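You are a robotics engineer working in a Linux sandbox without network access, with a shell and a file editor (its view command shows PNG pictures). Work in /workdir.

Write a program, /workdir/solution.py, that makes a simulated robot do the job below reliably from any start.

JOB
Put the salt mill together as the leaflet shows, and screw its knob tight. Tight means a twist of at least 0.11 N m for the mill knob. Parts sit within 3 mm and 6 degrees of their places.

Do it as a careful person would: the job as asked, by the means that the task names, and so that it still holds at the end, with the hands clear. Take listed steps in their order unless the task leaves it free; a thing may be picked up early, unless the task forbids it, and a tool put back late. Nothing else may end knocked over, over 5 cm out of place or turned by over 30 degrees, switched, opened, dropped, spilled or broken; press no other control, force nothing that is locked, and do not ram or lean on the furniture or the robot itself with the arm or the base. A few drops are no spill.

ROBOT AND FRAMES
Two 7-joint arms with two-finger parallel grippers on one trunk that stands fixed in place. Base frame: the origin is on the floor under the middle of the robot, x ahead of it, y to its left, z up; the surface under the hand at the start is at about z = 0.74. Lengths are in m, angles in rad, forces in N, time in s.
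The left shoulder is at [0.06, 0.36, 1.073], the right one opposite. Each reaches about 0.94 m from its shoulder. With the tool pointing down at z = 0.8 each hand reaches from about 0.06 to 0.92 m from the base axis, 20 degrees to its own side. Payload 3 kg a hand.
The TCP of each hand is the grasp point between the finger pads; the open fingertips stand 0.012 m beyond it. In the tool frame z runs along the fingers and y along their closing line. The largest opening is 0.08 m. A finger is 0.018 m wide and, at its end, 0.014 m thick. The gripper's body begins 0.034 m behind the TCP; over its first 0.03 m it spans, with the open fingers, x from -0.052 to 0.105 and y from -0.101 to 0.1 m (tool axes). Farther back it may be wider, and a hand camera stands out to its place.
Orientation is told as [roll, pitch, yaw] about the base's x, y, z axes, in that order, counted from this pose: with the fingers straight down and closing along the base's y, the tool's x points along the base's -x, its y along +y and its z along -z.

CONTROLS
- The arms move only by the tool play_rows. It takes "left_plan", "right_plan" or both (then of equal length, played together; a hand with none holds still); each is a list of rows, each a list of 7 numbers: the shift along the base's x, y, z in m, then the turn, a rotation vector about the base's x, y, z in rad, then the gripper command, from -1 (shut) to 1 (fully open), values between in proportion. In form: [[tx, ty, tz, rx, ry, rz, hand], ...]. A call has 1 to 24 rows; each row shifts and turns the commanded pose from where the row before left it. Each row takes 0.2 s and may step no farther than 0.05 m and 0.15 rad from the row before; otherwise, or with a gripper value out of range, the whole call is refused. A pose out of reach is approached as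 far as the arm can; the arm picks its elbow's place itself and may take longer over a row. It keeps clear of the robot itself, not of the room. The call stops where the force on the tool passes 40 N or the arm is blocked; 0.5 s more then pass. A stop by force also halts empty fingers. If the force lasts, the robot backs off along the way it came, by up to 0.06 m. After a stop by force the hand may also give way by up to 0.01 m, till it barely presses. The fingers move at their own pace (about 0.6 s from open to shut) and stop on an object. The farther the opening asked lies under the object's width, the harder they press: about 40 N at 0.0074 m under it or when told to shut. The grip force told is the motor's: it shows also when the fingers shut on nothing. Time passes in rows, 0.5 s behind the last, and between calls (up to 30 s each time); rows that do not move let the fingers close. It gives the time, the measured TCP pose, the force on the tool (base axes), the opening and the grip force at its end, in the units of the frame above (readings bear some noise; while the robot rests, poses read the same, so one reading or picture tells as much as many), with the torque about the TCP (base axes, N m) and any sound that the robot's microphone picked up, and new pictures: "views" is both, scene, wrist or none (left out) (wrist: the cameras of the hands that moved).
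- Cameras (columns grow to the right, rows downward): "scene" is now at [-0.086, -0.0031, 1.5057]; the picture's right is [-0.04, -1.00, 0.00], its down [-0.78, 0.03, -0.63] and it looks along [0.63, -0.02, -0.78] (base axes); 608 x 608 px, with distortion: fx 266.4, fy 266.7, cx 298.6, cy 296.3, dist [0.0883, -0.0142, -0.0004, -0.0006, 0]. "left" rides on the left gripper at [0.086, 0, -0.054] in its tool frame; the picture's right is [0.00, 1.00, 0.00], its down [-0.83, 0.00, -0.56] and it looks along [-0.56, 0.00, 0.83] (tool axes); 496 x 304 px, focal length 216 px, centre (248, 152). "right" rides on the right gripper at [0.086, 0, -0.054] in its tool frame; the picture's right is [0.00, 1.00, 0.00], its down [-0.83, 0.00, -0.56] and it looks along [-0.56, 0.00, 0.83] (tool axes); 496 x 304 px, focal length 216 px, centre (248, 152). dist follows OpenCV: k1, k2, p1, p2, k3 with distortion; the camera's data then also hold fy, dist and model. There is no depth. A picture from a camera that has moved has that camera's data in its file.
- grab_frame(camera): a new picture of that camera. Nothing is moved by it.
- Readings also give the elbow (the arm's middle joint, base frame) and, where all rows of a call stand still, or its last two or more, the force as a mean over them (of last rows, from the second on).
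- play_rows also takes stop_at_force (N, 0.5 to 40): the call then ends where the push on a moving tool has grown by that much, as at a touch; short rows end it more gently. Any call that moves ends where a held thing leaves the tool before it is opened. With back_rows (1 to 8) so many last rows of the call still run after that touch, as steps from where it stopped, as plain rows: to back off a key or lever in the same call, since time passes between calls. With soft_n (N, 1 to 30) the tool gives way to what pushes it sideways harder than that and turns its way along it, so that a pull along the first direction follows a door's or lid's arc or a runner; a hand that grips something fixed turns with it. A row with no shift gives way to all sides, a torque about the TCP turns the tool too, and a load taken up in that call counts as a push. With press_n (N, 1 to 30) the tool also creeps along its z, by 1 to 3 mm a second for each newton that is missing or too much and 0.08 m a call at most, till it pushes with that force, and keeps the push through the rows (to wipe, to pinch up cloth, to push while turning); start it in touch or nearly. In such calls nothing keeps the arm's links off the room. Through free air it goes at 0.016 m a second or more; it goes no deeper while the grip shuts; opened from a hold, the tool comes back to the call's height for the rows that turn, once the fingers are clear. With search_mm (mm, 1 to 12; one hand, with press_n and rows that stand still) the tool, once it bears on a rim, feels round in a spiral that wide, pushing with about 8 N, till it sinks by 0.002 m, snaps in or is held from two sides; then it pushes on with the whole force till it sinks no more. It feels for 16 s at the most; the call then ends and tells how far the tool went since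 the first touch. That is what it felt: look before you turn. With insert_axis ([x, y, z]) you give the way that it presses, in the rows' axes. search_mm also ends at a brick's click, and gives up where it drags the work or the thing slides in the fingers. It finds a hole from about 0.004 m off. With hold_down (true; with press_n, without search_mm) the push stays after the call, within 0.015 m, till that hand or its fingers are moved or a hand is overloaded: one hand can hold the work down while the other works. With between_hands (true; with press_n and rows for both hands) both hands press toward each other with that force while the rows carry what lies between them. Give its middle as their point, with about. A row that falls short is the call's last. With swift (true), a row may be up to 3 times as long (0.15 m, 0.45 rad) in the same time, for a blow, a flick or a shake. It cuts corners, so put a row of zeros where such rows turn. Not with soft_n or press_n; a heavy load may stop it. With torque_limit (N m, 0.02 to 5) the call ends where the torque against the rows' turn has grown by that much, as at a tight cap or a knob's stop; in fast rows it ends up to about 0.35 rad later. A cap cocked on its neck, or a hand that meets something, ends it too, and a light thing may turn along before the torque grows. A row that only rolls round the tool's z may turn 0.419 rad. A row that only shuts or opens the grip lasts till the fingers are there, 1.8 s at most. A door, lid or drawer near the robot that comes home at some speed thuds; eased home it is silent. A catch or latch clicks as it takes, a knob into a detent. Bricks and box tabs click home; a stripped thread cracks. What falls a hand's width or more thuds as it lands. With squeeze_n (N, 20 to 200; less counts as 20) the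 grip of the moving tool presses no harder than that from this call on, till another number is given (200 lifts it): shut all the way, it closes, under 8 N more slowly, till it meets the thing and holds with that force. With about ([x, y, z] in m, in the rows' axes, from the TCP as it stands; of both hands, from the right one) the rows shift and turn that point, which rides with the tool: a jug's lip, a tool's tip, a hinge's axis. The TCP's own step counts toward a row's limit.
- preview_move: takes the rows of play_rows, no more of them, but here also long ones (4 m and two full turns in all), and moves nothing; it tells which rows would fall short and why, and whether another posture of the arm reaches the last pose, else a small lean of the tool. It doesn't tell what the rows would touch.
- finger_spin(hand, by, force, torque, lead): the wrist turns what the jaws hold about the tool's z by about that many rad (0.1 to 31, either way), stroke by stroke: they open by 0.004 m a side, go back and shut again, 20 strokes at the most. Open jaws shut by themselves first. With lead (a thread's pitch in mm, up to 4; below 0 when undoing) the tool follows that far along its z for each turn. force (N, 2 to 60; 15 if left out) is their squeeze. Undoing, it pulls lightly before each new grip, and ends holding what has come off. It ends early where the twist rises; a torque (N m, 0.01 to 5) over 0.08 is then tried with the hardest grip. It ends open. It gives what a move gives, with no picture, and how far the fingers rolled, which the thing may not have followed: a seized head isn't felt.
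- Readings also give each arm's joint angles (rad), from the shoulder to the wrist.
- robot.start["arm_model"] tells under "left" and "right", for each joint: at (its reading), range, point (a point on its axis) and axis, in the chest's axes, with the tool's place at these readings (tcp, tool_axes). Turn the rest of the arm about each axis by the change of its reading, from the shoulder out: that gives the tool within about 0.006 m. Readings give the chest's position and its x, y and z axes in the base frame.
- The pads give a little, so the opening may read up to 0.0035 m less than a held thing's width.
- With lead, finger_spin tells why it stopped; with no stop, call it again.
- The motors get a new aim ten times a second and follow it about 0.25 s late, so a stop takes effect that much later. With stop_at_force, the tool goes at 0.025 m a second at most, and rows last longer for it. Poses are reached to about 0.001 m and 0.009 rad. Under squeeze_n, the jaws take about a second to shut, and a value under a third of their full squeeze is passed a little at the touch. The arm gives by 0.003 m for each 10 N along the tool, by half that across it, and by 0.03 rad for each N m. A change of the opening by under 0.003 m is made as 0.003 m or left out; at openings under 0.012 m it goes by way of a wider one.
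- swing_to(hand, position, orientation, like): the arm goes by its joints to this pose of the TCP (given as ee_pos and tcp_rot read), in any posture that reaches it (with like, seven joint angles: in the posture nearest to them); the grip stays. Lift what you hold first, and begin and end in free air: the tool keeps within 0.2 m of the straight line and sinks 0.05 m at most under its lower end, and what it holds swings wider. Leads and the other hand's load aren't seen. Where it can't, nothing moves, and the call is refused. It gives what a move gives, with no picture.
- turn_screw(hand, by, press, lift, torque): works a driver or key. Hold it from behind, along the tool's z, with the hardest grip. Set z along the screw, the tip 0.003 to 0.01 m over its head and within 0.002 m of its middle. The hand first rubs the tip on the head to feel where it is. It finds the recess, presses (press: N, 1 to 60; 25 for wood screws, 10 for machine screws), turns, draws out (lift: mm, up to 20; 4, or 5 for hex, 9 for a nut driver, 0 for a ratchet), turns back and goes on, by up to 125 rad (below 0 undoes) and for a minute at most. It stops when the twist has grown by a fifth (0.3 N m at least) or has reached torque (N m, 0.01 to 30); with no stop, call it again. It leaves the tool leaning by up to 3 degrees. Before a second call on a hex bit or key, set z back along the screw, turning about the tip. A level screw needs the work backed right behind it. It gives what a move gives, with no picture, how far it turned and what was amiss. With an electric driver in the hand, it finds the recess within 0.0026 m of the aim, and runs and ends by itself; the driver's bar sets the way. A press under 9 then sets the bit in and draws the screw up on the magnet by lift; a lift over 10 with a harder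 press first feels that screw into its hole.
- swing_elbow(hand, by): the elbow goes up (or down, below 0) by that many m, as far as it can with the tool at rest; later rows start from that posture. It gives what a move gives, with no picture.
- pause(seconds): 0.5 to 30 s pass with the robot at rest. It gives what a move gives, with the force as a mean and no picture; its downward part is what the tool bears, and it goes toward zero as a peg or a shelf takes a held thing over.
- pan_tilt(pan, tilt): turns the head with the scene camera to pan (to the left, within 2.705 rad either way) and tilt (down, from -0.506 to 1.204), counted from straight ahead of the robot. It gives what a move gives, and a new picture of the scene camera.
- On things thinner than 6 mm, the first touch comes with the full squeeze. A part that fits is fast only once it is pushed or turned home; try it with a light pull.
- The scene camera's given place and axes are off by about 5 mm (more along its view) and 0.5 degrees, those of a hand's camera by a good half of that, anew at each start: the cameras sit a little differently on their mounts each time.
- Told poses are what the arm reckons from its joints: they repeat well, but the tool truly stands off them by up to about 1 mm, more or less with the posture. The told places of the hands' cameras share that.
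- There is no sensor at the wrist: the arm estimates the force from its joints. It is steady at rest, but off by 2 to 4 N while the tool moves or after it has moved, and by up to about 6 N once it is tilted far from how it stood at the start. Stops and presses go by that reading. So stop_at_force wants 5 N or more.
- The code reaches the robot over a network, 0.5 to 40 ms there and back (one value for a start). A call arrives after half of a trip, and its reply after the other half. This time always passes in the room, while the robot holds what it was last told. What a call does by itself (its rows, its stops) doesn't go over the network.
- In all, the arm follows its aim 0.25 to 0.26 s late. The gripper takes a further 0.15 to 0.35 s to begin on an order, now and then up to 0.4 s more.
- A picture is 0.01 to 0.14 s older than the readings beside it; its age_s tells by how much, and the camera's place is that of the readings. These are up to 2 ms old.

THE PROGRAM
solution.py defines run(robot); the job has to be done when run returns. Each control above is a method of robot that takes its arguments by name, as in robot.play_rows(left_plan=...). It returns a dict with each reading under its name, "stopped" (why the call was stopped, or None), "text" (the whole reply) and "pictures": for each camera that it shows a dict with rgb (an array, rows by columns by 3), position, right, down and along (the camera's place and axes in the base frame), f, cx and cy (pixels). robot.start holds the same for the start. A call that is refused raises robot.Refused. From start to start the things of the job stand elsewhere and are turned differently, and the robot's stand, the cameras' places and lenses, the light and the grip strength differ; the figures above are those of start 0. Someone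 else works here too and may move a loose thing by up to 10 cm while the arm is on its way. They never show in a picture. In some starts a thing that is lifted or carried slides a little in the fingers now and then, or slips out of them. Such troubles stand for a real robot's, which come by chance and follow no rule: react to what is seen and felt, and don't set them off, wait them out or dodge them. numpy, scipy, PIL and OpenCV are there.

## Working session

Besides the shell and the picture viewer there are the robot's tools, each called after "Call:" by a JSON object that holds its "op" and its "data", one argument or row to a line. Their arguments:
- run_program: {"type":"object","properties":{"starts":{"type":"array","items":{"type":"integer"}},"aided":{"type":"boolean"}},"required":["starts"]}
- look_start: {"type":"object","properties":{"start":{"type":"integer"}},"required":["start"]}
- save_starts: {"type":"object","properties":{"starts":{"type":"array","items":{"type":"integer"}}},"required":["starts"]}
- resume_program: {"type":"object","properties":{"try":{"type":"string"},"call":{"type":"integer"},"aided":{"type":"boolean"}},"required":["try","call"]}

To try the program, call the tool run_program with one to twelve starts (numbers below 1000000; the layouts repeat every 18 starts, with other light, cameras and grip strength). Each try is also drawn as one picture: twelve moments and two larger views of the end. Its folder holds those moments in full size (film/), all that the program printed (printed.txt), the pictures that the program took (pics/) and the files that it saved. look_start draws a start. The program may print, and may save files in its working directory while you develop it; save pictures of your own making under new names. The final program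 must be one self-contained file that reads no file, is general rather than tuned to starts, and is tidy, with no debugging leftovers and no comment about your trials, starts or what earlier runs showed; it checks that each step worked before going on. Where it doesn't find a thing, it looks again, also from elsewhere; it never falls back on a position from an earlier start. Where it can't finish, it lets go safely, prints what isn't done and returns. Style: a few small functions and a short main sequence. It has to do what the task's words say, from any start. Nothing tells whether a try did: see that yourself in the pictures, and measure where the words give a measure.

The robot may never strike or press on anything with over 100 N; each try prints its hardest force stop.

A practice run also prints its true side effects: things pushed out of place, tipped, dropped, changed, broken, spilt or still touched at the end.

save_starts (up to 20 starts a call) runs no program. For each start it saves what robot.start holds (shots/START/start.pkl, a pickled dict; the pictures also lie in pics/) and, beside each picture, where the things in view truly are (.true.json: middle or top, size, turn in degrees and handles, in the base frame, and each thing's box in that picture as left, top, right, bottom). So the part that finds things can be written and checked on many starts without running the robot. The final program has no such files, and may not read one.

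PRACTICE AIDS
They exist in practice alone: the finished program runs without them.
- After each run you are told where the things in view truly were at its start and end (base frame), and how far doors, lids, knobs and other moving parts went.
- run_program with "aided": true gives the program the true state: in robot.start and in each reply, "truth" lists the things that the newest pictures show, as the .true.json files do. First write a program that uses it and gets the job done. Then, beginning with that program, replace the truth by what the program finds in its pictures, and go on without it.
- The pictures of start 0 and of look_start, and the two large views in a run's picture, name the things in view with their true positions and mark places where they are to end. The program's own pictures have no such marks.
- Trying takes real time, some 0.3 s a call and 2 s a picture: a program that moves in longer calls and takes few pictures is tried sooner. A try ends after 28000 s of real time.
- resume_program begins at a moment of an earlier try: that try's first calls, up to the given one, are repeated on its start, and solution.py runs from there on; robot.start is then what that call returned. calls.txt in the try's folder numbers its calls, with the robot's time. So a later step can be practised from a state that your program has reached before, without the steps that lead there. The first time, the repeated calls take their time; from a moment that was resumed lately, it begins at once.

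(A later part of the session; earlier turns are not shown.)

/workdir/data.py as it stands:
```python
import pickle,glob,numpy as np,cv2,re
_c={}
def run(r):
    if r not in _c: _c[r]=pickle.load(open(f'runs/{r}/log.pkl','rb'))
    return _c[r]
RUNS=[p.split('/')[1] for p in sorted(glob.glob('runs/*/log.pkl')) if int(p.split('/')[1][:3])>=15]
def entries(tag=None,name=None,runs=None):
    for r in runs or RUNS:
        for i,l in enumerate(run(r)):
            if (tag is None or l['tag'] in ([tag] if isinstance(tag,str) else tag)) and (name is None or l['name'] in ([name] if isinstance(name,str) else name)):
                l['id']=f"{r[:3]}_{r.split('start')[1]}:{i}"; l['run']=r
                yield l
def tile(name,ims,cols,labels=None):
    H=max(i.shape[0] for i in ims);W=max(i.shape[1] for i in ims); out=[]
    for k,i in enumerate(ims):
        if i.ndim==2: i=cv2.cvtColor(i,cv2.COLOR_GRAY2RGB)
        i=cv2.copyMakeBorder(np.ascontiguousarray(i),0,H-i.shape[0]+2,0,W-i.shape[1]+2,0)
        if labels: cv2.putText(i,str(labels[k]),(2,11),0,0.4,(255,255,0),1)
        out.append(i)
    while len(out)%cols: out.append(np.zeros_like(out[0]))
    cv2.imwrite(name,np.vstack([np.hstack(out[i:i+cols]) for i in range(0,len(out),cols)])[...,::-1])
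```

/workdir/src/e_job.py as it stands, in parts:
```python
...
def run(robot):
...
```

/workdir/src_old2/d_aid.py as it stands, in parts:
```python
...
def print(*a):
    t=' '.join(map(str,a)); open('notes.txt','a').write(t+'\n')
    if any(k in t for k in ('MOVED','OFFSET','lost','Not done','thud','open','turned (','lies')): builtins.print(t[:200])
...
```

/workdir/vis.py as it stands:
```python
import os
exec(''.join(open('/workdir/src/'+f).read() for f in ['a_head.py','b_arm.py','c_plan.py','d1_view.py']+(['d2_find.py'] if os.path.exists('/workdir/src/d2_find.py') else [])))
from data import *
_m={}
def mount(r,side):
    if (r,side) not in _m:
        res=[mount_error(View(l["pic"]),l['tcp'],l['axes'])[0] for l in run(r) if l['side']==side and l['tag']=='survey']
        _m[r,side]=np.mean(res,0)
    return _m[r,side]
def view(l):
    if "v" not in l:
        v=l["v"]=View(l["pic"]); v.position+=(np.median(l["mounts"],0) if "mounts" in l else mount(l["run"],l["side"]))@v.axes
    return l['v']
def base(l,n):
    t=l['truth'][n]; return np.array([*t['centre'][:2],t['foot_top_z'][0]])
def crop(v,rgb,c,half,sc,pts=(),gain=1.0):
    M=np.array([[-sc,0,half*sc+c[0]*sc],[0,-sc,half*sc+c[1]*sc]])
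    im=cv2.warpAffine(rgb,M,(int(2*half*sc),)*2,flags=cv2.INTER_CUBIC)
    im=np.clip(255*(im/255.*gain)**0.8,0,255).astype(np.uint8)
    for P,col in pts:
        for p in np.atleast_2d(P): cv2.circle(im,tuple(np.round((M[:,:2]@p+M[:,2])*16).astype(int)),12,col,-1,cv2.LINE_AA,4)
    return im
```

```bash
cd /workdir && grep -v "out of reach" runs/030_start15/printed.txt | cut -c1-200 | head; head -12 runs/030_start15/notes.txt | cut -c1-170; python - <<'E'
from vis import *
L=run('030_start15')
for i,l in enumerate(L[4:24],4):
    n=l['name'] or 'plate'; print(i,l['tag'],n,l['tcp'].round(3),round(math.degrees(l['heading'])),round(l['lean'],2),l['truth'][n]['centre'],l['truth'][n]['tilt'])
E
```

```text
66s     play_rows ['the right wrist leant on something, up to 40 N', 'stopped in row 4 (right hand): the arm was blocked (hand on something outside); the commanded pose is now the measured one']
68s     play_rows ['the right wrist leant on something, up to 43 N', 'hardest press of base, trunk or arm so far: 42 N', 'stopped in row 3 (right hand): the arm was blocked (hand on something outside)
plate flipped [0.375, -0.07, 0.747] 0 109.0 139
head flipped [0.419, -0.15, 0.754] 177 -5.0 125
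the right hand has no clear way
cone lying [0.834, -0.017, 0.749] 0 -106.0 328
the right hand has no clear way
ring lying [0.819, -0.413, 0.75] 0 5.0 317
spring the right hand has no clear way
knob lying [0.675, -0.212, 0.749] 0 14.0 308
27s   [3] find_card  -> [ 0.8826 -0.1676 -0.0348]  | [0.774, 0.163] z0.74 t0 y106.0
27s   [3] find_front  -> 0.3350  | [0.774, 0.163] z0.74 t0 y106.0
27s   [3] find_parts  -> {barrel:([ 0.6   -0.165], 0.9992), spring:([ 0.755  -0.1375], 0.9949), head:([ 0.825 -0.135], 0.9822), housing:([ 0.705 -0.365], 0.9753), plate:(
27s   [3] survey  -> None  | [0.774, 0.163] z0.74 t0 y106.0
66s     play_rows ['the right wrist leant on something, up to 40 N', 'stopped in row 4 (right hand): the arm was blocked (hand on something outside); the commanded pose i
68s     play_rows ['the right wrist leant on something, up to 43 N', 'hardest press of base, trunk or arm so far: 42 N', 'stopped in row 3 (right hand): the arm was block
69s     play_rows ['the right wrist leant on something, up to 9 N', 'hardest press of base, trunk or arm so far: 42 N']
70s     pause ['the right wrist leant on something, up to 9 N', 'hardest press of base, trunk or arm so far: 42 N']
72s     play_rows ['the right wrist leant on something, up to 9 N', 'hardest press of base, trunk or arm so far: 42 N']
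73s     play_rows ['hardest press of base, trunk or arm so far: 42 N']
75s     play_rows ['hardest press of base, trunk or arm so far: 42 N']
76s     pause ['hardest press of base, trunk or arm so far: 42 N']
4  plate [ 0.695 -0.122  0.985] 320 -0.44 [0.697, -0.123, 0.747] 0
5  plate [ 0.696 -0.119  0.806] 321 -0.45 [0.697, -0.123, 0.747] 0
6 flipped 2.427 plate [0.421 0.    0.984] 157 0.79 [0.375, -0.07, 0.747] 0
7 flipped 2.427 plate [ 0.375 -0.071  0.841] 156 0.78 [0.375, -0.07, 0.747] 0
8 flipped 2.427 plate [ 0.375 -0.07   0.84 ] 214 0.79 [0.375, -0.07, 0.747] 0
9 flipped 2.427 plate [ 0.376 -0.071  0.84 ] 214 0.0 [0.375, -0.07, 0.747] 0
10 flipped 2.427 plate [ 0.375 -0.07   0.871] 271 0.3 [0.375, -0.07, 0.747] 0
11 flipped 2.427 plate [ 0.34  -0.105  1.1  ] 225 0.61 [0.375, -0.07, 0.747] 0
12  plate [ 0.825 -0.135  0.984] 167 -0.44 [0.375, -0.07, 0.747] 0
13  plate [ 0.825 -0.135  0.806] 166 -0.44 [0.375, -0.07, 0.747] 0
14  plate [ 0.811 -0.204  0.985] 162 -0.44 [0.375, -0.07, 0.747] 0
15  plate [ 0.811 -0.204  0.806] 162 -0.44 [0.375, -0.07, 0.747] 0
16 flipped 2.190 head [ 0.42  -0.14   0.985] 143 0.79 [0.419, -0.15, 0.754] 177
17 flipped 2.190 head [ 0.419 -0.15   0.839] 143 0.78 [0.419, -0.15, 0.754] 177
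18 flipped 2.190 head [ 0.419 -0.15   0.84 ] 200 0.78 [0.419, -0.15, 0.754] 177
19 flipped 2.190 head [ 0.419 -0.15   0.84 ] 200 0.0 [0.419, -0.15, 0.754] 177
20 flipped 2.190 head [ 0.419 -0.15   0.87 ] 257 0.3 [0.419, -0.15, 0.754] 177
21 flipped 2.190 head [ 0.376 -0.176  1.1  ] 212 0.6 [0.419, -0.15, 0.754] 177
22  plate [ 0.833 -0.015  0.984] 189 -0.44 [0.375, -0.07, 0.747] 0
23  plate [ 0.833 -0.015  0.806] 189 -0.44 [0.375, -0.07, 0.747] 0
```

```bash
cd /workdir && grep -l "leant" runs/*/notes.txt; grep -n -e stopped -e thud runs/030_start15/notes.txt | cut -c1-200; python - <<'E'
from vis import *
L=run('030_start15'); ims=[];lab=[]
for i,l in enumerate(L):
    if i in (17,19,20,22,23,24,25,29,30): ims.append(np.ascontiguousarray(l['pic']['rgb'][::-1,::-1])); lab.append(f"{i} {l['tag']} {l['name']} {l['tcp'].round(2)}"); print(i,l['seen'])
tile('v/a.png',ims,3,lab)
E
```

```text
runs/030_start15/notes.txt
5:66s     play_rows ['the right wrist leant on something, up to 40 N', 'stopped in row 4 (right hand): the arm was blocked (hand on something outside); the commanded pose is now the measured one']
6:68s     play_rows ['the right wrist leant on something, up to 43 N', 'hardest press of base, trunk or arm so far: 42 N', 'stopped in row 3 (right hand): the arm was blocked (hand on something outsid
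17 []
19 []
20 []
22 []
23 []
24 []
25 []
29 []
30 []
```

View /workdir/v/a.png

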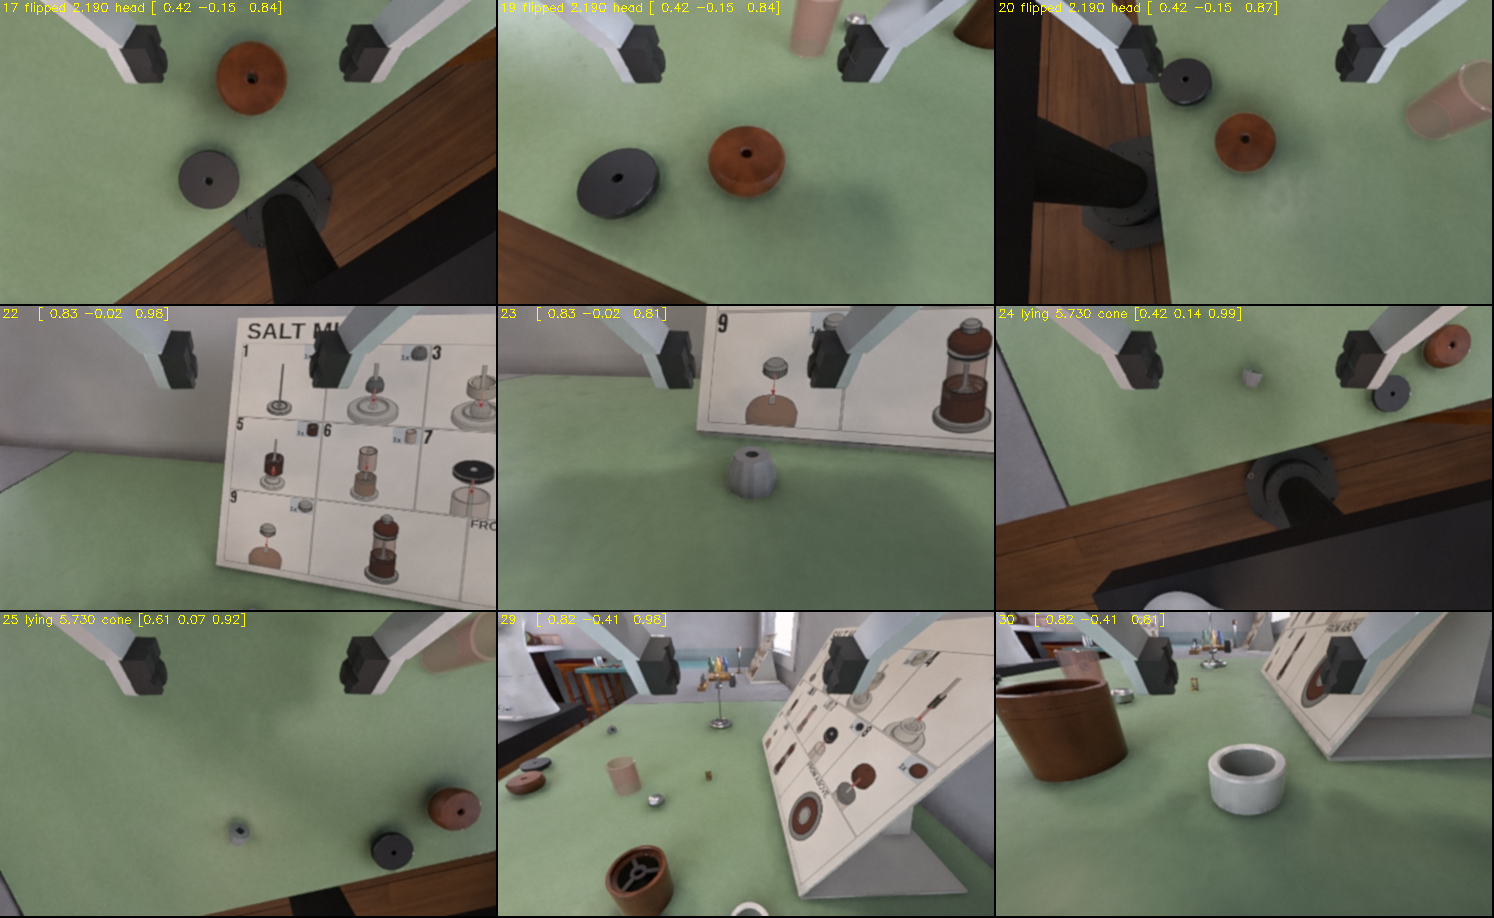

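```bash
cd /workdir && cat build.sh dbg.sh sub.py && wc -l src/* && cat src/a_head.py src/b_arm.py
```

```text
#!/bin/sh
# ./build.sh dev -> with logging ; ./build.sh -> final
cd /workdir
cat src/a_head.py src/b_arm.py src/c_plan.py src/d1_view.py src/d2_find.py src/e_job.py > solution.py
[ "$1" = dev ] && cat src/z_dev.py >> solution.py
python -c "import solution"
#!/bin/sh
# ./dbg.sh body.py -> solution.py = dev build + body (defines _run)
cd /workdir; ./build.sh dev; cat $1 >> solution.py; python -c "import solution"
def sub(p,*pairs):
    s=open(p).read()
    for a,b in pairs:
        assert s.count(a)==1,(p,a,s.count(a)); s=s.replace(a,b)
    open(p,'w').write(s)
   39 src/a_head.py
  182 src/b_arm.py
  168 src/c_plan.py
  113 src/d1_view.py
  150 src/d2_find.py
  321 src/e_job.py
   58 src/z_dev.py
 1031 total
"""Assemble the salt mill on its shaft, in the leaflet's order, and screw its knob tight."""
import itertools
import math
from collections import namedtuple
from functools import partial

import cv2
import numpy as np
from scipy.optimize import least_squares
from scipy.spatial.distance import cdist
from scipy.spatial.transform import Rotation

TABLE = 0.74
TIP = TABLE + 0.163            # top of the shaft
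UP = np.array([0.0, 0.0, 1.0])
LEAN = math.radians(45)        # leaning so, the hand passes the shaft and its camera looks down on it
LOWEST = 0.813                 # leaning so, the camera stays just over the shaft's tip
CLEAR = 0.985                  # height at which the hand and its load pass over the mill

# Outer radius, height, width between the jaws, height of the TCP over the underside when held,
# and height of the underside over the table when fitted. Listed in the leaflet's order.
Part = namedtuple("Part", "radius height width grasp seat")
PARTS = {
    "foot": Part(0.0370, 0.014, 0.006, 0.139, 0.0),
    "cone": Part(0.0130, 0.019, 0.026, 0.017, 0.014),
    "ring": Part(0.0200, 0.020, 0.040, 0.017, 0.014),
    "spring": Part(0.0063, 0.019, 0.013, 0.017, 0.033),
    "housing": Part(0.0285, 0.050, 0.057, 0.046, 0.014),
    "barrel": Part(0.0240, 0.060, 0.048, 0.050, 0.057),
    "plate": Part(0.0265, 0.015, 0.053, 0.017, 0.111),
    "head": Part(0.0290, 0.026, 0.058, 0.017, 0.126),
    "knob": Part(0.0130, 0.018, 0.026, 0.015, 0.152),
}


class Trouble(Exception):
    """A step can't be finished."""


# ---------------------------------------------------------------- arms

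# Place of the TCP, heading of the tool's x (not wrapped; pi at the start) and lean, camera side up.
Pose = namedtuple("Pose", "p heading lean")


def flat(angle):
    return np.array([math.cos(angle), math.sin(angle), 0.0])


def wrap(angle):
    return (angle + math.pi) % (2 * math.pi) - math.pi


def at(xy, z):
    return np.array([xy[0], xy[1], z])


def level(pose, z):
    return pose._replace(p=at(pose.p, z))


def shifted(pose, ahead, left=0.0):
    return pose._replace(p=pose.p + ahead * flat(pose.heading) + left * flat(pose.heading + math.pi / 2))


def tool_axes(pose):
    x = math.cos(pose.lean) * flat(pose.heading) + math.sin(pose.lean) * UP
    z = math.sin(pose.lean) * flat(pose.heading) - math.cos(pose.lean) * UP
    return np.column_stack([x, np.cross(z, x), z])


def along(poses, step, turn):
    """The straight way through some poses, cut into pieces of at most step and turn."""
    way = poses[:1]
    for a, b in zip(poses, poses[1:]):
        angle = math.hypot(b.heading - a.heading, b.lean - a.lean)
        n = math.ceil(max(np.linalg.norm(b.p - a.p) / step, angle / turn, 0.5))
        way += [Pose(*(u + (v - u) * k / n for u, v in zip(a, b))) for k in range(1, n + 1)]
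    return way


class Chain:
    """The kinematics of one arm."""

    def __init__(self, model, chest):
        self.zero = np.array(model["at"])
        self.low, self.high = np.array(model["range"]).T
        self.axes = np.array(model["axis"])
        self.axes /= np.linalg.norm(self.axes, axis=1)[:, None]
        self.points = np.array(model["point"]) + chest
        self.tcp = np.array(model["tcp"]) + chest
        self.tool = Rotation.from_matrix(np.array(model["tool_axes"]).T).as_matrix()

    def forward(self, q):
        """The TCP, the tool's axes, and a point and the axis of each joint."""
        turns = Rotation.from_rotvec(self.axes * (q - self.zero)[:, None]).as_matrix()
        rot, shift, points, axes = np.eye(3), np.zeros(3), np.empty((7, 3)), np.empty((7, 3))
        for i in range(7):
            points[i], axes[i] = rot @ self.points[i] + shift, rot @ self.axes[i]
            rot = rot @ turns[i]
            shift = points[i] - rot @ self.points[i]
        return rot @ self.tcp + shift, rot @ self.tool, points, axes

    def inverse(self, pose, q):
        """Joint angles near q that reach the pose well within their ranges, or None."""
        goal = tool_axes(pose)
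        for _ in range(30):
            tcp, tool, points, axes = self.forward(q)
            error = np.r_[pose.p - tcp, 0.3 * Rotation.from_matrix(goal @ tool.T).as_rotvec()]
            jac = np.vstack([np.cross(axes, tcp - points).T, 0.3 * axes.T])
            inv = jac.T @ np.linalg.inv(jac @ jac.T + 1e-4 * np.eye(6))
            ease = -0.3 * ((2 * q - self.low - self.high) / (self.high - self.low)) ** 7
            ease[2] -= 0.2 * q[2]
            step = inv @ error + ease - inv @ (jac @ ease)
            q = np.clip(q + step * min(1.0, 0.3 / np.abs(step).max()), self.low, self.high)
            if np.linalg.norm(error) < 1e-3:
                return q if self.margin(q) > 0.05 else None
        return None

    def margin(self, q):
        """How far the nearest joint is from its end; a stretched elbow or wrist counts as one."""
        return min(np.minimum(q - self.low, self.high - q).min(), q[3] - 0.45, q[5] - 0.05)


class Arm:
    """One arm with its gripper and camera."""

    def __init__(self, robot, side):
        self.robot, self.side = robot, side
        self.chain = Chain(robot.start["arm_model"][side], np.array(robot.start["chest position"]))
        self.shoulder = self.chain.points[0]
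        self.sign = math.copysign(1, self.shoulder[1])
        self.home = Pose(np.array([0.33, 0.62 * self.sign, 1.1]), math.pi + 0.7 * self.sign, 0.0)
        self.reply = robot.start
        self.heading, self.grip = math.pi, 1.0
        self.load = None       # name of the part in the jaws
        self.mounts = []       # measures of how far the camera sits off its told place

    def read(self, name):
        return np.array(self.reply[f"{self.side}_{name}"])

    @property
    def axes(self):
        return Rotation.from_euler("xyz", self.read("tcp_rot")).as_matrix() @ np.diag([-1.0, 1.0, -1.0])

    @property
    def pose(self):
        x, y, z = self.axes.T
        heading = self.heading + wrap(math.atan2(y[0], -y[1]) - self.heading)
        return Pose(self.read("ee_pos"), heading, math.atan2(x[2], -z[2]))

    @property
    def width(self):
        return float(self.read("width"))

    def bearing(self, xy):
        return math.atan2(xy[1] - self.shoulder[1], xy[0] - self.shoulder[0])

    def drawn_in(self, pose):
        """The pose at a reach where the hand can turn every way."""
        return pose._replace(p=at(self.shoulder + 0.55 * flat(self.bearing(pose.p)), pose.p[2]))

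    def play(self, rows, **options):
        self.reply = self.robot.play_rows(**{f"{self.side}_plan": rows}, **options)
        return self.reply["stopped"]

    def move(self, *goals, step=0.04, turn=0.12, **options):
        """Go straight from pose to pose. Returns whether the hand got there."""
        poses = along([self.pose, *goals], step, turn)
        axes = [self.axes] + [tool_axes(pose) for pose in poses[1:]]
        rows = [[*(b.p - a.p).tolist(), *Rotation.from_matrix(v @ u.T).as_rotvec().tolist(), self.grip]
                for a, b, u, v in zip(poses, poses[1:], axes, axes[1:])]
        for first in range(0, len(rows), 24):
            stopped = self.play(rows[first:first + 24], **options)
            self.heading = poses[min(first + 12, len(rows))].heading
            self.heading = self.pose.heading
            if stopped:
                return False
        return self.is_at(goals[-1], 0.01)

    def is_at(self, goal, tolerance):
        turned = Rotation.from_matrix(self.axes @ tool_axes(goal).T).magnitude()
        return np.linalg.norm(self.pose.p - goal.p) < tolerance and turned < 15 * tolerance

    def settle(self, goal):
        """Go to a nearby pose and trim away what is left of the error."""
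        for _ in range(4):
            if self.is_at(goal, 0.0004) or not self.move(goal, step=0.015, turn=0.06):
                break
        return self.is_at(goal, 0.002)

    def lower(self, goal):
        """Go slowly, and stop at a touch. Returns whether the hand got there untouched."""
        return self.move(goal, step=0.005, stop_at_force=6)

    def rise(self):
        if self.pose.p[2] < CLEAR - 0.002:
            self.move(level(self.pose, CLEAR), step=0.03)

    def jaws(self, width, **options):
        self.grip = min(1.0, max(-1.0, width / 0.04 - 1))
        self.play([[0.0] * 6 + [self.grip]], **options)

    def wait(self, seconds=0.5):
        self.reply = self.robot.pause(seconds=seconds)

    def holds(self):
        width = PARTS[self.load].width if self.load else math.nan
        return 0.88 * width - 0.002 < self.width < width + 0.001

    def look(self):
        """A new picture. With the jaws wide open it also serves to measure the camera's place."""
        self.wait()
        view = View(self.robot.grab_frame(camera=self.side)["pictures"][self.side])
        if self.width > 0.0798:
            error, share = mount_error(view, self.pose.p, self.axes)
            self.mounts += [error] * int(share > 0.8)
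        if not self.mounts:
            raise Trouble(f"the {self.side} camera doesn't make out its fingers")
        view.position += np.median(self.mounts, axis=0) @ view.axes
        return view
```

```bash
cd /workdir && cat src/c_plan.py src/d1_view.py
```

```text
# ---------------------------------------------------------------- clearance and planning

# The hand as balls (x, y, z, radius in mm, tool frame): body, side block, camera and wrist.
HAND = 1e-3 * np.array(
    [(0, y, z, 24) for y in range(-80, 81, 20) for z in (-58, -80, -95)]
    + [(-42, y, z, 14) for y in (-8, 8) for z in (-56, -75)]
    + [(35, 0, -92, 7), (50, 0, -86, 7), (65, 0, -81, 7), (91, 0, -68, 19)]
    + [(0, 0, z, 47) for z in (-140, -175, -215, -255)] + [(-25, y, -140, 32) for y in (-60, 60)])
FINGER = 1e-3 * np.array([(0, 7, 2, 11), (0, 14, -15, 12), (0, 18, -30, 13)])
CARD_WIDTH, CARD_DEPTH, CARD_HEIGHT = 0.42, 0.19, 0.265

# Degrees by which a hand may be turned to its own side, counted from the heading that faces its shoulder.
ANY_SIDE = range(-150, 151, 15)
OWN_SIDE = (105, 120)          # so its forearm leaves room for the other hand over it

Way = namedtuple("Way", "gap margin")
Stance = namedtuple("Stance", "arm pose")


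def balls(arm, pose, q, opening):
    """The fingers, the hand and the forearm as balls in the base frame."""
    finger = FINGER + [0, opening / 2, 0, 0]
    hand = np.vstack([finger, finger * [1, -1, 1, 1], HAND])
    joints = arm.chain.forward(q)[2]
    forearm = np.linspace(joints[3], joints[4], 7)
    centres = np.vstack([hand[:, :3] @ tool_axes(pose).T + pose.p, forearm])
    return centres, np.r_[hand[:, 3], np.full(7, 0.065)]


def whole_arm(arm, pose, q):
    """The arm from its stand to its fingers as balls."""
    centres, radii = balls(arm, pose, q, 0.08)
    upper = np.linspace(arm.shoulder, arm.chain.forward(q)[2][3], 5)
    column = np.linspace(arm.shoulder, at(arm.shoulder, TABLE), 5)
    return np.vstack([centres, upper, column]), np.r_[radii, np.full(10, 0.13)]


class Bench:
    """The arms, and where things stand: the loose parts, the foot with what is on it, the leaflet."""

    def __init__(self, robot):
        self.arms = [Arm(robot, "left"), Arm(robot, "right")]
        self.resting = {arm: whole_arm(arm, arm.home, posture(arm, arm.home)) for arm in self.arms}
        self.places, self.built = {}, []
        self.card = None       # middle of the leaflet's lower edge, and the heading it leans in
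        self.front = None      # x of the table's front edge
        self.latest, self.failed = None, []    # the stance in use, and those that led to trouble

    def other(self, arm):
        return self.arms[arm is self.arms[0]]

    def profiles(self):
        """The profile of each thing that stands on the table; the foot's takes in what is built on it."""
        profiles = {name: LOOKS[name].profile for name in PARTS if name not in self.built}
        profiles["foot"] = profiles["foot"] + [(radius, z + 1e3 * PARTS[name].seat) for name in self.built
                                               for radius, z in LOOKS[name].profile if radius > 20]
        return profiles

    def posts(self, skip):
        """Upright cylinders (x, y, radius, top) that stand in for the parts."""
        posts = []
        for name, xy in self.places.items():
            if name not in skip:
                stack = [(PARTS[name].radius, PARTS[name].height)]
                if name == "foot":
                    stack += [(PARTS[n].radius, PARTS[n].seat + PARTS[n].height) for n in self.built]
                    stack.append((0.003, TIP - TABLE))
                posts += [(*xy, radius, TABLE + top) for radius, top in stack]
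        return np.array(posts).reshape(-1, 4)

    def gaps(self, points, skip=()):
        """How far each point is from the nearest part or from the leaflet."""
        posts = self.posts(skip)
        out = np.linalg.norm(points[:, None, :2] - posts[:, :2], axis=2) - posts[:, 2]
        over = points[:, None, 2] - posts[:, 3]
        gaps = np.hypot(np.maximum(out, 0), np.maximum(over, 0)).min(axis=1, initial=1.0)
        if self.card is None:
            return gaps
        rel = points - at(self.card, TABLE)
        back, side = rel @ flat(self.card[2]), rel @ flat(self.card[2] + math.pi / 2)
        front = (rel[:, 2] * CARD_DEPTH - back * CARD_HEIGHT) / math.hypot(CARD_DEPTH, CARD_HEIGHT)
        outside = np.maximum([front, np.abs(side) - CARD_WIDTH / 2, rel[:, 2] - CARD_HEIGHT], 0)
        return np.minimum(gaps, np.maximum(np.hypot(*outside[:2]), outside[2]) - 0.008)

    def follow(self, arm, poses, q, opening, skip, other=None):
        """The least clearance and joint margin on the way through some poses; below 0 where it fails.
        The other arm is taken to be at its home unless its balls are given."""
        gap = margin = 1.0
        others, sizes = other or self.resting[self.other(arm)]
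        for pose in along(poses, 0.03, 0.25):
            q = None if q is None else arm.chain.inverse(pose, q)
            if q is None:
                return Way(-1.0, -1.0)
            centres, radii = balls(arm, pose, q, opening)
            apart = np.minimum(self.gaps(centres, skip), (cdist(centres, others) - sizes).min(axis=1))
            gap = min(gap, (apart - radii).min())
            margin = min(margin, arm.chain.margin(q))
        return Way(gap, margin)

    def stance(self, arms, xy, leans, way, opening, skip, angles=ANY_SIDE):
        """The best arm and heading to work at a place, with the first of the leans that has room.
        The way is a list of (ahead, z, turn); the stance holds its first pose."""
        for lean in leans:
            found = []
            for arm, angle in itertools.product(arms, angles):
                heading = arm.bearing(xy) + math.pi + arm.sign * math.radians(angle)
                poses = [shifted(Pose(at(xy, z), heading + turn, lean), ahead) for ahead, z, turn in way]
                check = self.follow(arm, poses, posture(arm, poses[0]), opening, skip)
                if check.gap > 0.004 and check.margin > 0.2:
                    failures = sum(old.arm is arm and math.dist(old.pose.p, poses[0].p) < 0.08
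                                   and abs(old.pose.heading - heading) < 0.4 for old in self.failed)
                    merit = min(check.gap, 0.03) / 0.03 + min(check.margin, 0.7) / 0.7 - failures
                    found.append((merit - 0.1 * abs(heading - arm.heading), Stance(arm, poses[0])))
            if found:
                self.latest = max(found, key=lambda pair: pair[0])[1]
                return self.latest
        raise Trouble(f"no hand has room to work at {np.round(xy, 2)}")

    def room(self, xy, name):
        """Free room for a part at a place on the table; none near its edge or where an arm reaches badly."""
        if xy[0] < self.front + 0.1 or max(math.dist(xy, arm.shoulder[:2]) for arm in self.arms) > 0.68:
            return 0.0
        room = self.gaps(at(xy, TABLE)[None], [name])[0]
        return room if name == "foot" else min(room, math.dist(xy, self.places["foot"]) - 0.08)

    def free_place(self, name):
        """A roomy place in front of the robot to put a part."""
        return max(grid((0.36, 0.64, 0.02), (-0.24, 0.24, 0.03)),
                   key=lambda xy: min(self.room(xy, name), 0.13) - 0.2 * math.dist(xy, (0.47, 0)))


def posture(arm, pose):
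    """The joint angles that the arm takes when it goes to a pose from its usual posture, or None."""
    if np.linalg.norm(pose.p - arm.shoulder) > 0.98:
        return None
    near = arm.drawn_in(pose)
    q = arm.chain.zero
    for step in along([Pose(near.p, math.pi + arm.bearing(pose.p), 0.0), near, pose], 0.15, 0.6):
        q = None if q is None else arm.chain.inverse(step, q)
    return q


def travel(bench, arm, goal):
    """Take the hand up, across and down to a pose over the parts, by a way that is clear."""
    arm.rise()
    here, other = arm.pose, bench.other(arm)
    if arm.is_at(goal, 0.005):
        return
    follow = partial(bench.follow, arm, q=arm.read("joint angles"), opening=arm.width, skip=["foot", arm.load],
                     other=whole_arm(other, other.pose, other.read("joint angles")))
    least, ways = min(0.0, follow([here]).gap - 0.002), []
    for height in (CLEAR, 1.09):
        up, over = (level(pose, max(height, pose.p[2])) for pose in (here, goal))
        arc = [arm.drawn_in(pose) for pose in along([up, over], 0.15, 1.0)]
        for way in ([up, over, goal], [up, *arc, over, goal]):
            check = follow([here, *way])
            ways.append((min((check.gap - least) / 0.04, check.margin / 0.2, 1.0), way))
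    merit, way = max(ways, key=lambda pair: pair[0])
    if merit <= 0:
        raise Trouble(f"the {arm.side} hand has no clear way")
    if not arm.move(*way):
        raise Trouble(f"the {arm.side} hand is stopped on its way")


def call_up(bench, arm, goal):
    """Send the other arm home, then this one to a pose."""
    travel(bench, bench.other(arm), bench.other(arm).home)
    travel(bench, arm, goal)


# ---------------------------------------------------------------- pictures

ROUND = np.array([flat(angle)[:2] for angle in np.linspace(0, 2 * math.pi, 48, endpoint=False)])


def grid(*spans):
    """All combinations of some ranges, each given as (first, last, step)."""
    axes = np.meshgrid(*(np.arange(first, last + step / 2, step) for first, last, step in spans))
    return np.column_stack([axis.ravel() for axis in axes])


def sample(image, pixels):
    """The image's values at some pixels (an array of three dimensions); NaN outside it."""
    pieces = np.array_split(pixels.astype(np.float32), len(pixels) // 30000 + 1)
    return np.concatenate([cv2.remap(image, piece, None, cv2.INTER_LINEAR, borderValue=(math.nan,) * 3)
                           for piece in pieces])


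def lathe(profile, base):
    """Points on a round body, from the (radius, height) of its circles in mm and the middle of its base."""
    return base + 1e-3 * np.vstack([np.c_[radius * ROUND, np.full(len(ROUND), z)] for radius, z in profile])


class View:
    """A picture of a hand's camera, with its colours measured against the green table."""

    def __init__(self, picture):
        self.axes = np.array([picture[key] for key in ("right", "down", "along")])
        self.position = np.array(picture["position"])
        self.f, self.centre = picture["f"], np.array([picture["cx"], picture["cy"]]) - 0.5
        self.rgb = cv2.GaussianBlur(picture["rgb"].astype(np.float32), (0, 0), 0.7)
        red, green, blue = cv2.split(np.log(self.rgb + 10))
        colour = cv2.merge([red - green, blue - green, green])
        greenness = green - np.maximum(red, blue)
        table = np.median(colour[greenness > np.percentile(greenness, 80)], axis=0)
        for tolerance in (0.12, 0.08):
            bare = (np.linalg.norm((colour - table)[..., :2], axis=2) < tolerance).astype(np.float32)
            weight = cv2.blur(bare, (61, 61))[..., None]
            table = (cv2.blur(colour * bare[..., None], (61, 61)) + 0.02 * table) / (weight + 0.02)
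        self.colour = colour - table       # redder, bluer and brighter than the table nearby
        self.solid = np.clip(np.linalg.norm(self.colour[..., :2], axis=2) / 0.1 - 0.5, 0, 1).astype(np.float32)

    def project(self, points):
        seen = (points - self.position) @ self.axes.T
        return self.centre + self.f * seen[..., :2] / np.maximum(seen[..., 2:], 0.01)

    def at(self, image, points):
        return sample(image, self.project(points))

    def likeness(self, colour):
        """For each pixel, from 0 to 1, how well it lies in the ranges of a colour."""
        low, high = np.float32(colour).T
        off = np.maximum(low - self.colour, self.colour - high) / np.float32([0.06, 0.06, 0.25])
        return np.clip(1 - off, 0, 1).prod(axis=2)

    def outline(self, shape, base):
        """Points on a round body's outline and on the rim of its bore, and the way out of it in the picture."""
        body = lathe(shape.profile, base)
        points = body[np.argmax(ROUND @ self.project(body).T, axis=1)]
        if shape.bore is None:
            return points, ROUND
        rim = lathe([shape.bore], base)
        return np.vstack([points, rim[np.argmax(ROUND @ self.project(rim).T, axis=1)]]), np.vstack([ROUND, -ROUND])

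    def search(self, inside, trace, start, shifts):
        """Shift a model from start so that its outline, trace(place), lies best along the borders of the map `inside`."""
        points, normals = trace(start)
        pixels = self.project(points + shifts[:, None])
        contrast = sample(inside, pixels - 1.5 * normals) - sample(inside, pixels + 2 * normals)
        return start + shifts[np.argmax(np.nan_to_num(np.clip(contrast, -0.7, 0.7)).mean(axis=1))]

    def edges(self, inside, pixels, normals, reach):
        """Seek along each normal where the map `inside` falls off: the pixels, and how sure each is."""
        steps = np.arange(-reach - 3, reach + 3.1, 0.25)
        lines = pixels[:, None] + steps[:, None] * normals[:, None]
        rgb, inside = sample(self.rgb, lines), sample(inside, lines)
        border = np.clip(np.nan_to_num(inside[:, 2:-22] - inside[:, 22:-2]), 0, 1)
        score = border * np.nan_to_num(np.linalg.norm(rgb[:, 9:-15] - rgb[:, 15:-9], axis=2))
        rows, best = np.arange(len(lines)), score.argmax(axis=1)
        return lines[rows, best + 12], border[rows, best]

    def fit(self, inside, trace, start, free, reach):
        """Move a model from start along the free axes till its outline, trace(place), lies on the picture's.
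        Returns the place and the share of the outline that was found."""
        amounts = np.zeros(len(free))
        for reach in (reach, reach / 2 + 1, 2.5, 2):
            points, normals = trace(start + amounts @ free)
            found, sure = self.edges(inside, self.project(points), normals, reach)
            misses = lambda more: ((self.project(points + 1e-3 * more @ free) - found) * normals).sum(axis=1)
            more = least_squares(lambda more: np.r_[sure * misses(more), 0.02 * more], 0 * amounts,
                                 loss="cauchy", f_scale=reach / 4).x
            amounts += 1e-3 * more
        self.dbg = (self.project(points + 1e-3 * more @ free), found, sure, misses(more))
        return start + amounts @ free, np.mean(sure * (np.abs(misses(more)) < 1.2))


# Where the black pad of a wide open finger meets its light shank: the ends of two edges (mm, tool frame).
PAD_EDGES = [((11, 48, -4.2), (11, 48, 6.8)), ((7, 48, -5.7), (-5, 48, -5.7))]


def mount_error(view, tcp, axes):
    """How far the camera sits off its told place, from where it sees the open fingers; and how sure."""
    points, outward = [], []
    for ends, side in itertools.product(PAD_EDGES, (1, -1)):
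        points += list(1e-3 * np.linspace(*ends, 12) * [1, side, 1] @ axes.T + tcp)
        du, dv = np.diff(view.project(np.array(points[-2:])), axis=0)[0]
        outward += [np.array([dv, -du]) / math.hypot(du, dv) * np.sign(dv) * side] * 12
    dark, trace = -2 * view.colour[..., 2], lambda shift: (np.array(points) + shift, np.array(outward))
    shift = view.search(dark, trace, np.zeros(3), grid(*[(-0.011, 0.011, 0.001)] * 3))
    shift, share = view.fit(dark, trace, shift, np.eye(3), 4)
    return -view.axes @ shift, share
```

```bash
cd /workdir && cat src/d2_find.py
```

```text
# ---------------------------------------------------------------- finding things

# Ranges of redder, bluer and brighter than the table.
GREY = (0.08, 0.22), (0.14, 0.32)
BROWN = (0.22, 0.90), (-0.35, 0.17), (-1.5, 0.1)

# The circles (radius, height in mm) that make a part's outline, the rim of its bore, and its colour.
# Chrome flanks mirror the table and are left out.
Look = namedtuple("Look", "profile bore colour", defaults=(None, None))
LOOKS = {
    "foot": Look([(36.3, 11)]),
    "cone": Look([(13, 1.4), (9.7, 18.4)], (3.4, 18.2), (*GREY, (-0.5, 0.5))),
    "ring": Look([(19.6, 0.7), (20, 19)], (14.9, 17), (*GREY, (-0.2, 1.2))),
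    "spring": Look([(6.1, 0), (6.3, 18.2)], None, ((0.08, 0.6), (-1.5, -0.1), (-1.2, 0.6))),
    "housing": Look([(28.6, 0.5), (28.6, 49)], (3.8, 40.3), BROWN),
    "barrel": Look([(23.3, 0.5), (23.8, 59.6)], (20.6, 3), ((0.07, 0.3), (0.0, 0.14), (-0.2, 0.3))),
    "plate": Look([(21, 1), (26.3, 7), (26.6, 13.4)], (3.8, 14.6), (*GREY, (-1.6, -0.25))),
    "head": Look([(25, 1.5), (28, 12), (26.3, 17.3), (23.6, 22.2)], (3.7, 24.3), BROWN),
    "knob": Look([(12.9, 12.8), (10.4, 16.6)], None, (*GREY, (-0.5, 1.5))),
}
Sighting = namedtuple("Sighting", "xy score")
TAPER = Look([(2.6, -11), (2.1, 0)])       # the shiny end of the shaft


def around(xy, reach, step):
    return grid(*((middle - reach, middle + reach, step) for middle in xy))


def circles(places, z, radius, count):
    """A level circle of points round each place."""
    ways = ROUND[::len(ROUND) // count]
    return np.dstack([places[:, None] + radius * ways, np.full((len(places), count), z)])


def outline_scores(view, like, profile, places):
    """For each place on the table, the share of a body's outline that has its colour within and table without."""
    radii, heights = 1e-3 * np.array(profile, float).T
    bases, ways = circles(places, TABLE, 0, 1), circles(np.zeros((1, 2)), 0, 1, 24)[0]
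    reach = ((bases[:, 0] - view.position) @ ways.T)[..., None] + radii
    widest = np.argmax(reach / np.maximum(view.position[2] - TABLE - heights, 0.01), axis=2)[..., None]
    rim = bases + radii[widest] * ways + heights[widest] * UP
    within = view.at(like, rim - np.clip(0.2 * radii.max(), 0.0025, 0.004) * ways)
    return np.nan_to_num(within * (1 - view.at(view.solid, rim + 0.004 * ways))).mean(axis=1)


def top_scores(view, like, name, places):
    """Tell look-alikes apart by their tops: the housing is open, the cone has a dark bore and the knob none."""
    top, light = TABLE + PARTS[name].height, view.colour[..., 2]
    if name in ("housing", "head"):
        closed = view.at(like, circles(places, top, 0.012, 12)).mean(axis=1)
        return np.clip(2 * closed - 0.5 if name == "head" else 1.8 - 1.5 * closed, 0, 1)
    if name in ("cone", "knob"):
        rim = np.percentile(view.at(light, circles(places, top, 0.007, 12)), 25, axis=1)
        bore = rim - view.at(light, circles(places, top, 0.0025 * (name == "knob"), 6)).min(axis=1)
        return np.clip(0.5 + 5 * bore if name == "cone" else 1 - 4 * bore, 0, 1)
    return 1.0


def rate(view, name, profile, places):
    """Those of the places where a part may stand, and from 0 to 1 how well it shows there."""
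    like = view.solid if name == "foot" else view.likeness(LOOKS[name].colour)
    radius, z = 1e-3 * np.array(profile[-1])
    near = view.at(cv2.dilate(like, np.ones((5, 5))), circles(places, TABLE + z, 0.85 * radius, 4))
    places = places[np.nansum(near, axis=1) > 2.5]
    if not len(places):
        return places, np.zeros(0)
    return places, np.nan_to_num(outline_scores(view, like, profile, places) * top_scores(view, like, name, places))


def find_parts(views, profiles, places):
    """Where each part shows best among its places, and how well. The clearest comes first and takes its spot."""
    sightings = []
    for view, name in itertools.product(views, profiles):
        rated = zip(*rate(view, name, profiles[name], places[name]))
        sightings += [(name, Sighting(xy, score)) for xy, score in rated if score > 0.5]
    found = {}
    for name, new in sorted(sightings, key=lambda pair: -pair[1].score):
        if name not in found and all(math.dist(new.xy, old.xy) > PARTS[name].radius + PARTS[other].radius - 0.006
                                     for other, old in found.items()):
            found[name] = new
    return found


def refine(view, profile, xy):
    """The exact place of a body that stands on the table near xy, or None."""
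    base, share = view.fit(view.solid, partial(view.outline, Look(profile)), at(xy, TABLE), np.eye(3)[:2], 5)
    return base[:2] if share > 0.4 else None


def find_tip(view, xy):
    """The exact place of the shaft's tip near xy, or None."""
    steel, trace = view.likeness((*GREY, (-3, 3))) + view.colour[..., 2], partial(view.outline, TAPER)
    tip = view.search(steel, trace, at(xy, TIP), grid((-0.004, 0.004, 0.0005), (-0.004, 0.004, 0.0005), (0, 0, 1)))
    tip, share = view.fit(steel, trace, tip, np.eye(3)[:2], 2)
    return tip[:2] if share > 0.3 else None


def find_held(view, name, pose):
    """From the TCP to the middle of the held part's underside, and the share of its outline that was found."""
    usual, trace = pose.p - PARTS[name].grasp * UP, partial(view.outline, LOOKS[name])
    if name == "knob":         # it mirrors what is behind it; its height is felt instead
        return usual - pose.p, 1.0
    shifts = grid((-0.016, 0.016, 0.0007), (-0.022, 0.012, 0.001)) @ [flat(pose.heading), UP]
    base, share = view.fit(view.solid, trace, view.search(view.solid, trace, usual, shifts), np.eye(3), 3)
    level_base, level_share = view.fit(view.solid, trace, usual, np.eye(3)[:2], 4)
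    slid = 0.005 < np.linalg.norm(base - usual) < 0.03 and share > level_share + 0.1
    if not slid and np.linalg.norm(level_base - usual) < 0.0015:
        base, share = level_base, level_share
    return base - pose.p, share * (np.linalg.norm(base - usual) < 0.03)


def find_seat(view, name, xy):
    """How far a part on the shaft is over its seat, or None."""
    look = LOOKS[name] if name == "ring" else LOOKS[name]._replace(bore=None)
    inside = view.likeness(look.colour) if name in ("ring", "spring") else view.solid
    seat, trace = at(xy, TABLE + PARTS[name].seat), partial(view.outline, look)
    base = view.search(inside, trace, seat, grid((0, 0, 1), (0, 0, 1), (-0.004, 0.05, 0.001)))
    base, share = view.fit(inside, trace, base, UP[None], 3)
    return base[2] - seat[2] if share > 0.15 else None


def find_card(views):
    """The middle of the leaflet's lower edge and the heading that it leans in, or None."""
    across = np.linspace(-0.5, 0.5, 13)[1:-1] * CARD_WIDTH
    edge = [(0, side, 0, -1, 0) for side in across]
    edge += [(rise * CARD_DEPTH, out * CARD_WIDTH / 2, rise * CARD_HEIGHT, 0, out) for rise in (0.03, 0.1, 0.17) for out in (1, -1)]
    back, side, z, out_back, out_side = np.array(edge).T

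    def solid(view, cards, margin):
        x, y, cos, sin = (column[:, None] for column in (*cards.T[:2], np.cos(cards[:, 2]), np.sin(cards[:, 2])))
        b, s = back + margin * out_back, side + margin * out_side
        return view.at(view.solid, np.dstack([x + b * cos - s * sin, y + b * sin + s * cos, 0 * b + 0 * x + TABLE + z]))

    cards = grid((0.6, 1.05, 0.015), (-0.45, 0.45, 0.02), (-0.42, 0.42, 0.07))
    for margin in (0.02, 0.008, 0.004):
        steps = [solid(view, cards, -margin) * (1 - solid(view, cards, margin)) for view in views]
        scores = np.nan_to_num(steps).mean(axis=(0, 2))
        card = cards[scores.argmax()]
        cards = card + margin * grid((-1, 1, 0.2), (-1, 1, 0.2), (-4, 4, 0.8))
    return card if scores.max() > 0.25 else None


def find_front(views):
    """The x from which on the table is seen bare in front of the robot."""
    xs = np.arange(0.15, 0.6, 0.005)
    points = np.array([[(x, y, TABLE) for y in np.linspace(-0.2, 0.2, 21)] for x in xs])
    bare = np.nanmean(np.hstack([1 - view.at(view.solid, points) for view in views]), axis=1)
    return xs[np.argmax(bare > 0.6)]
```

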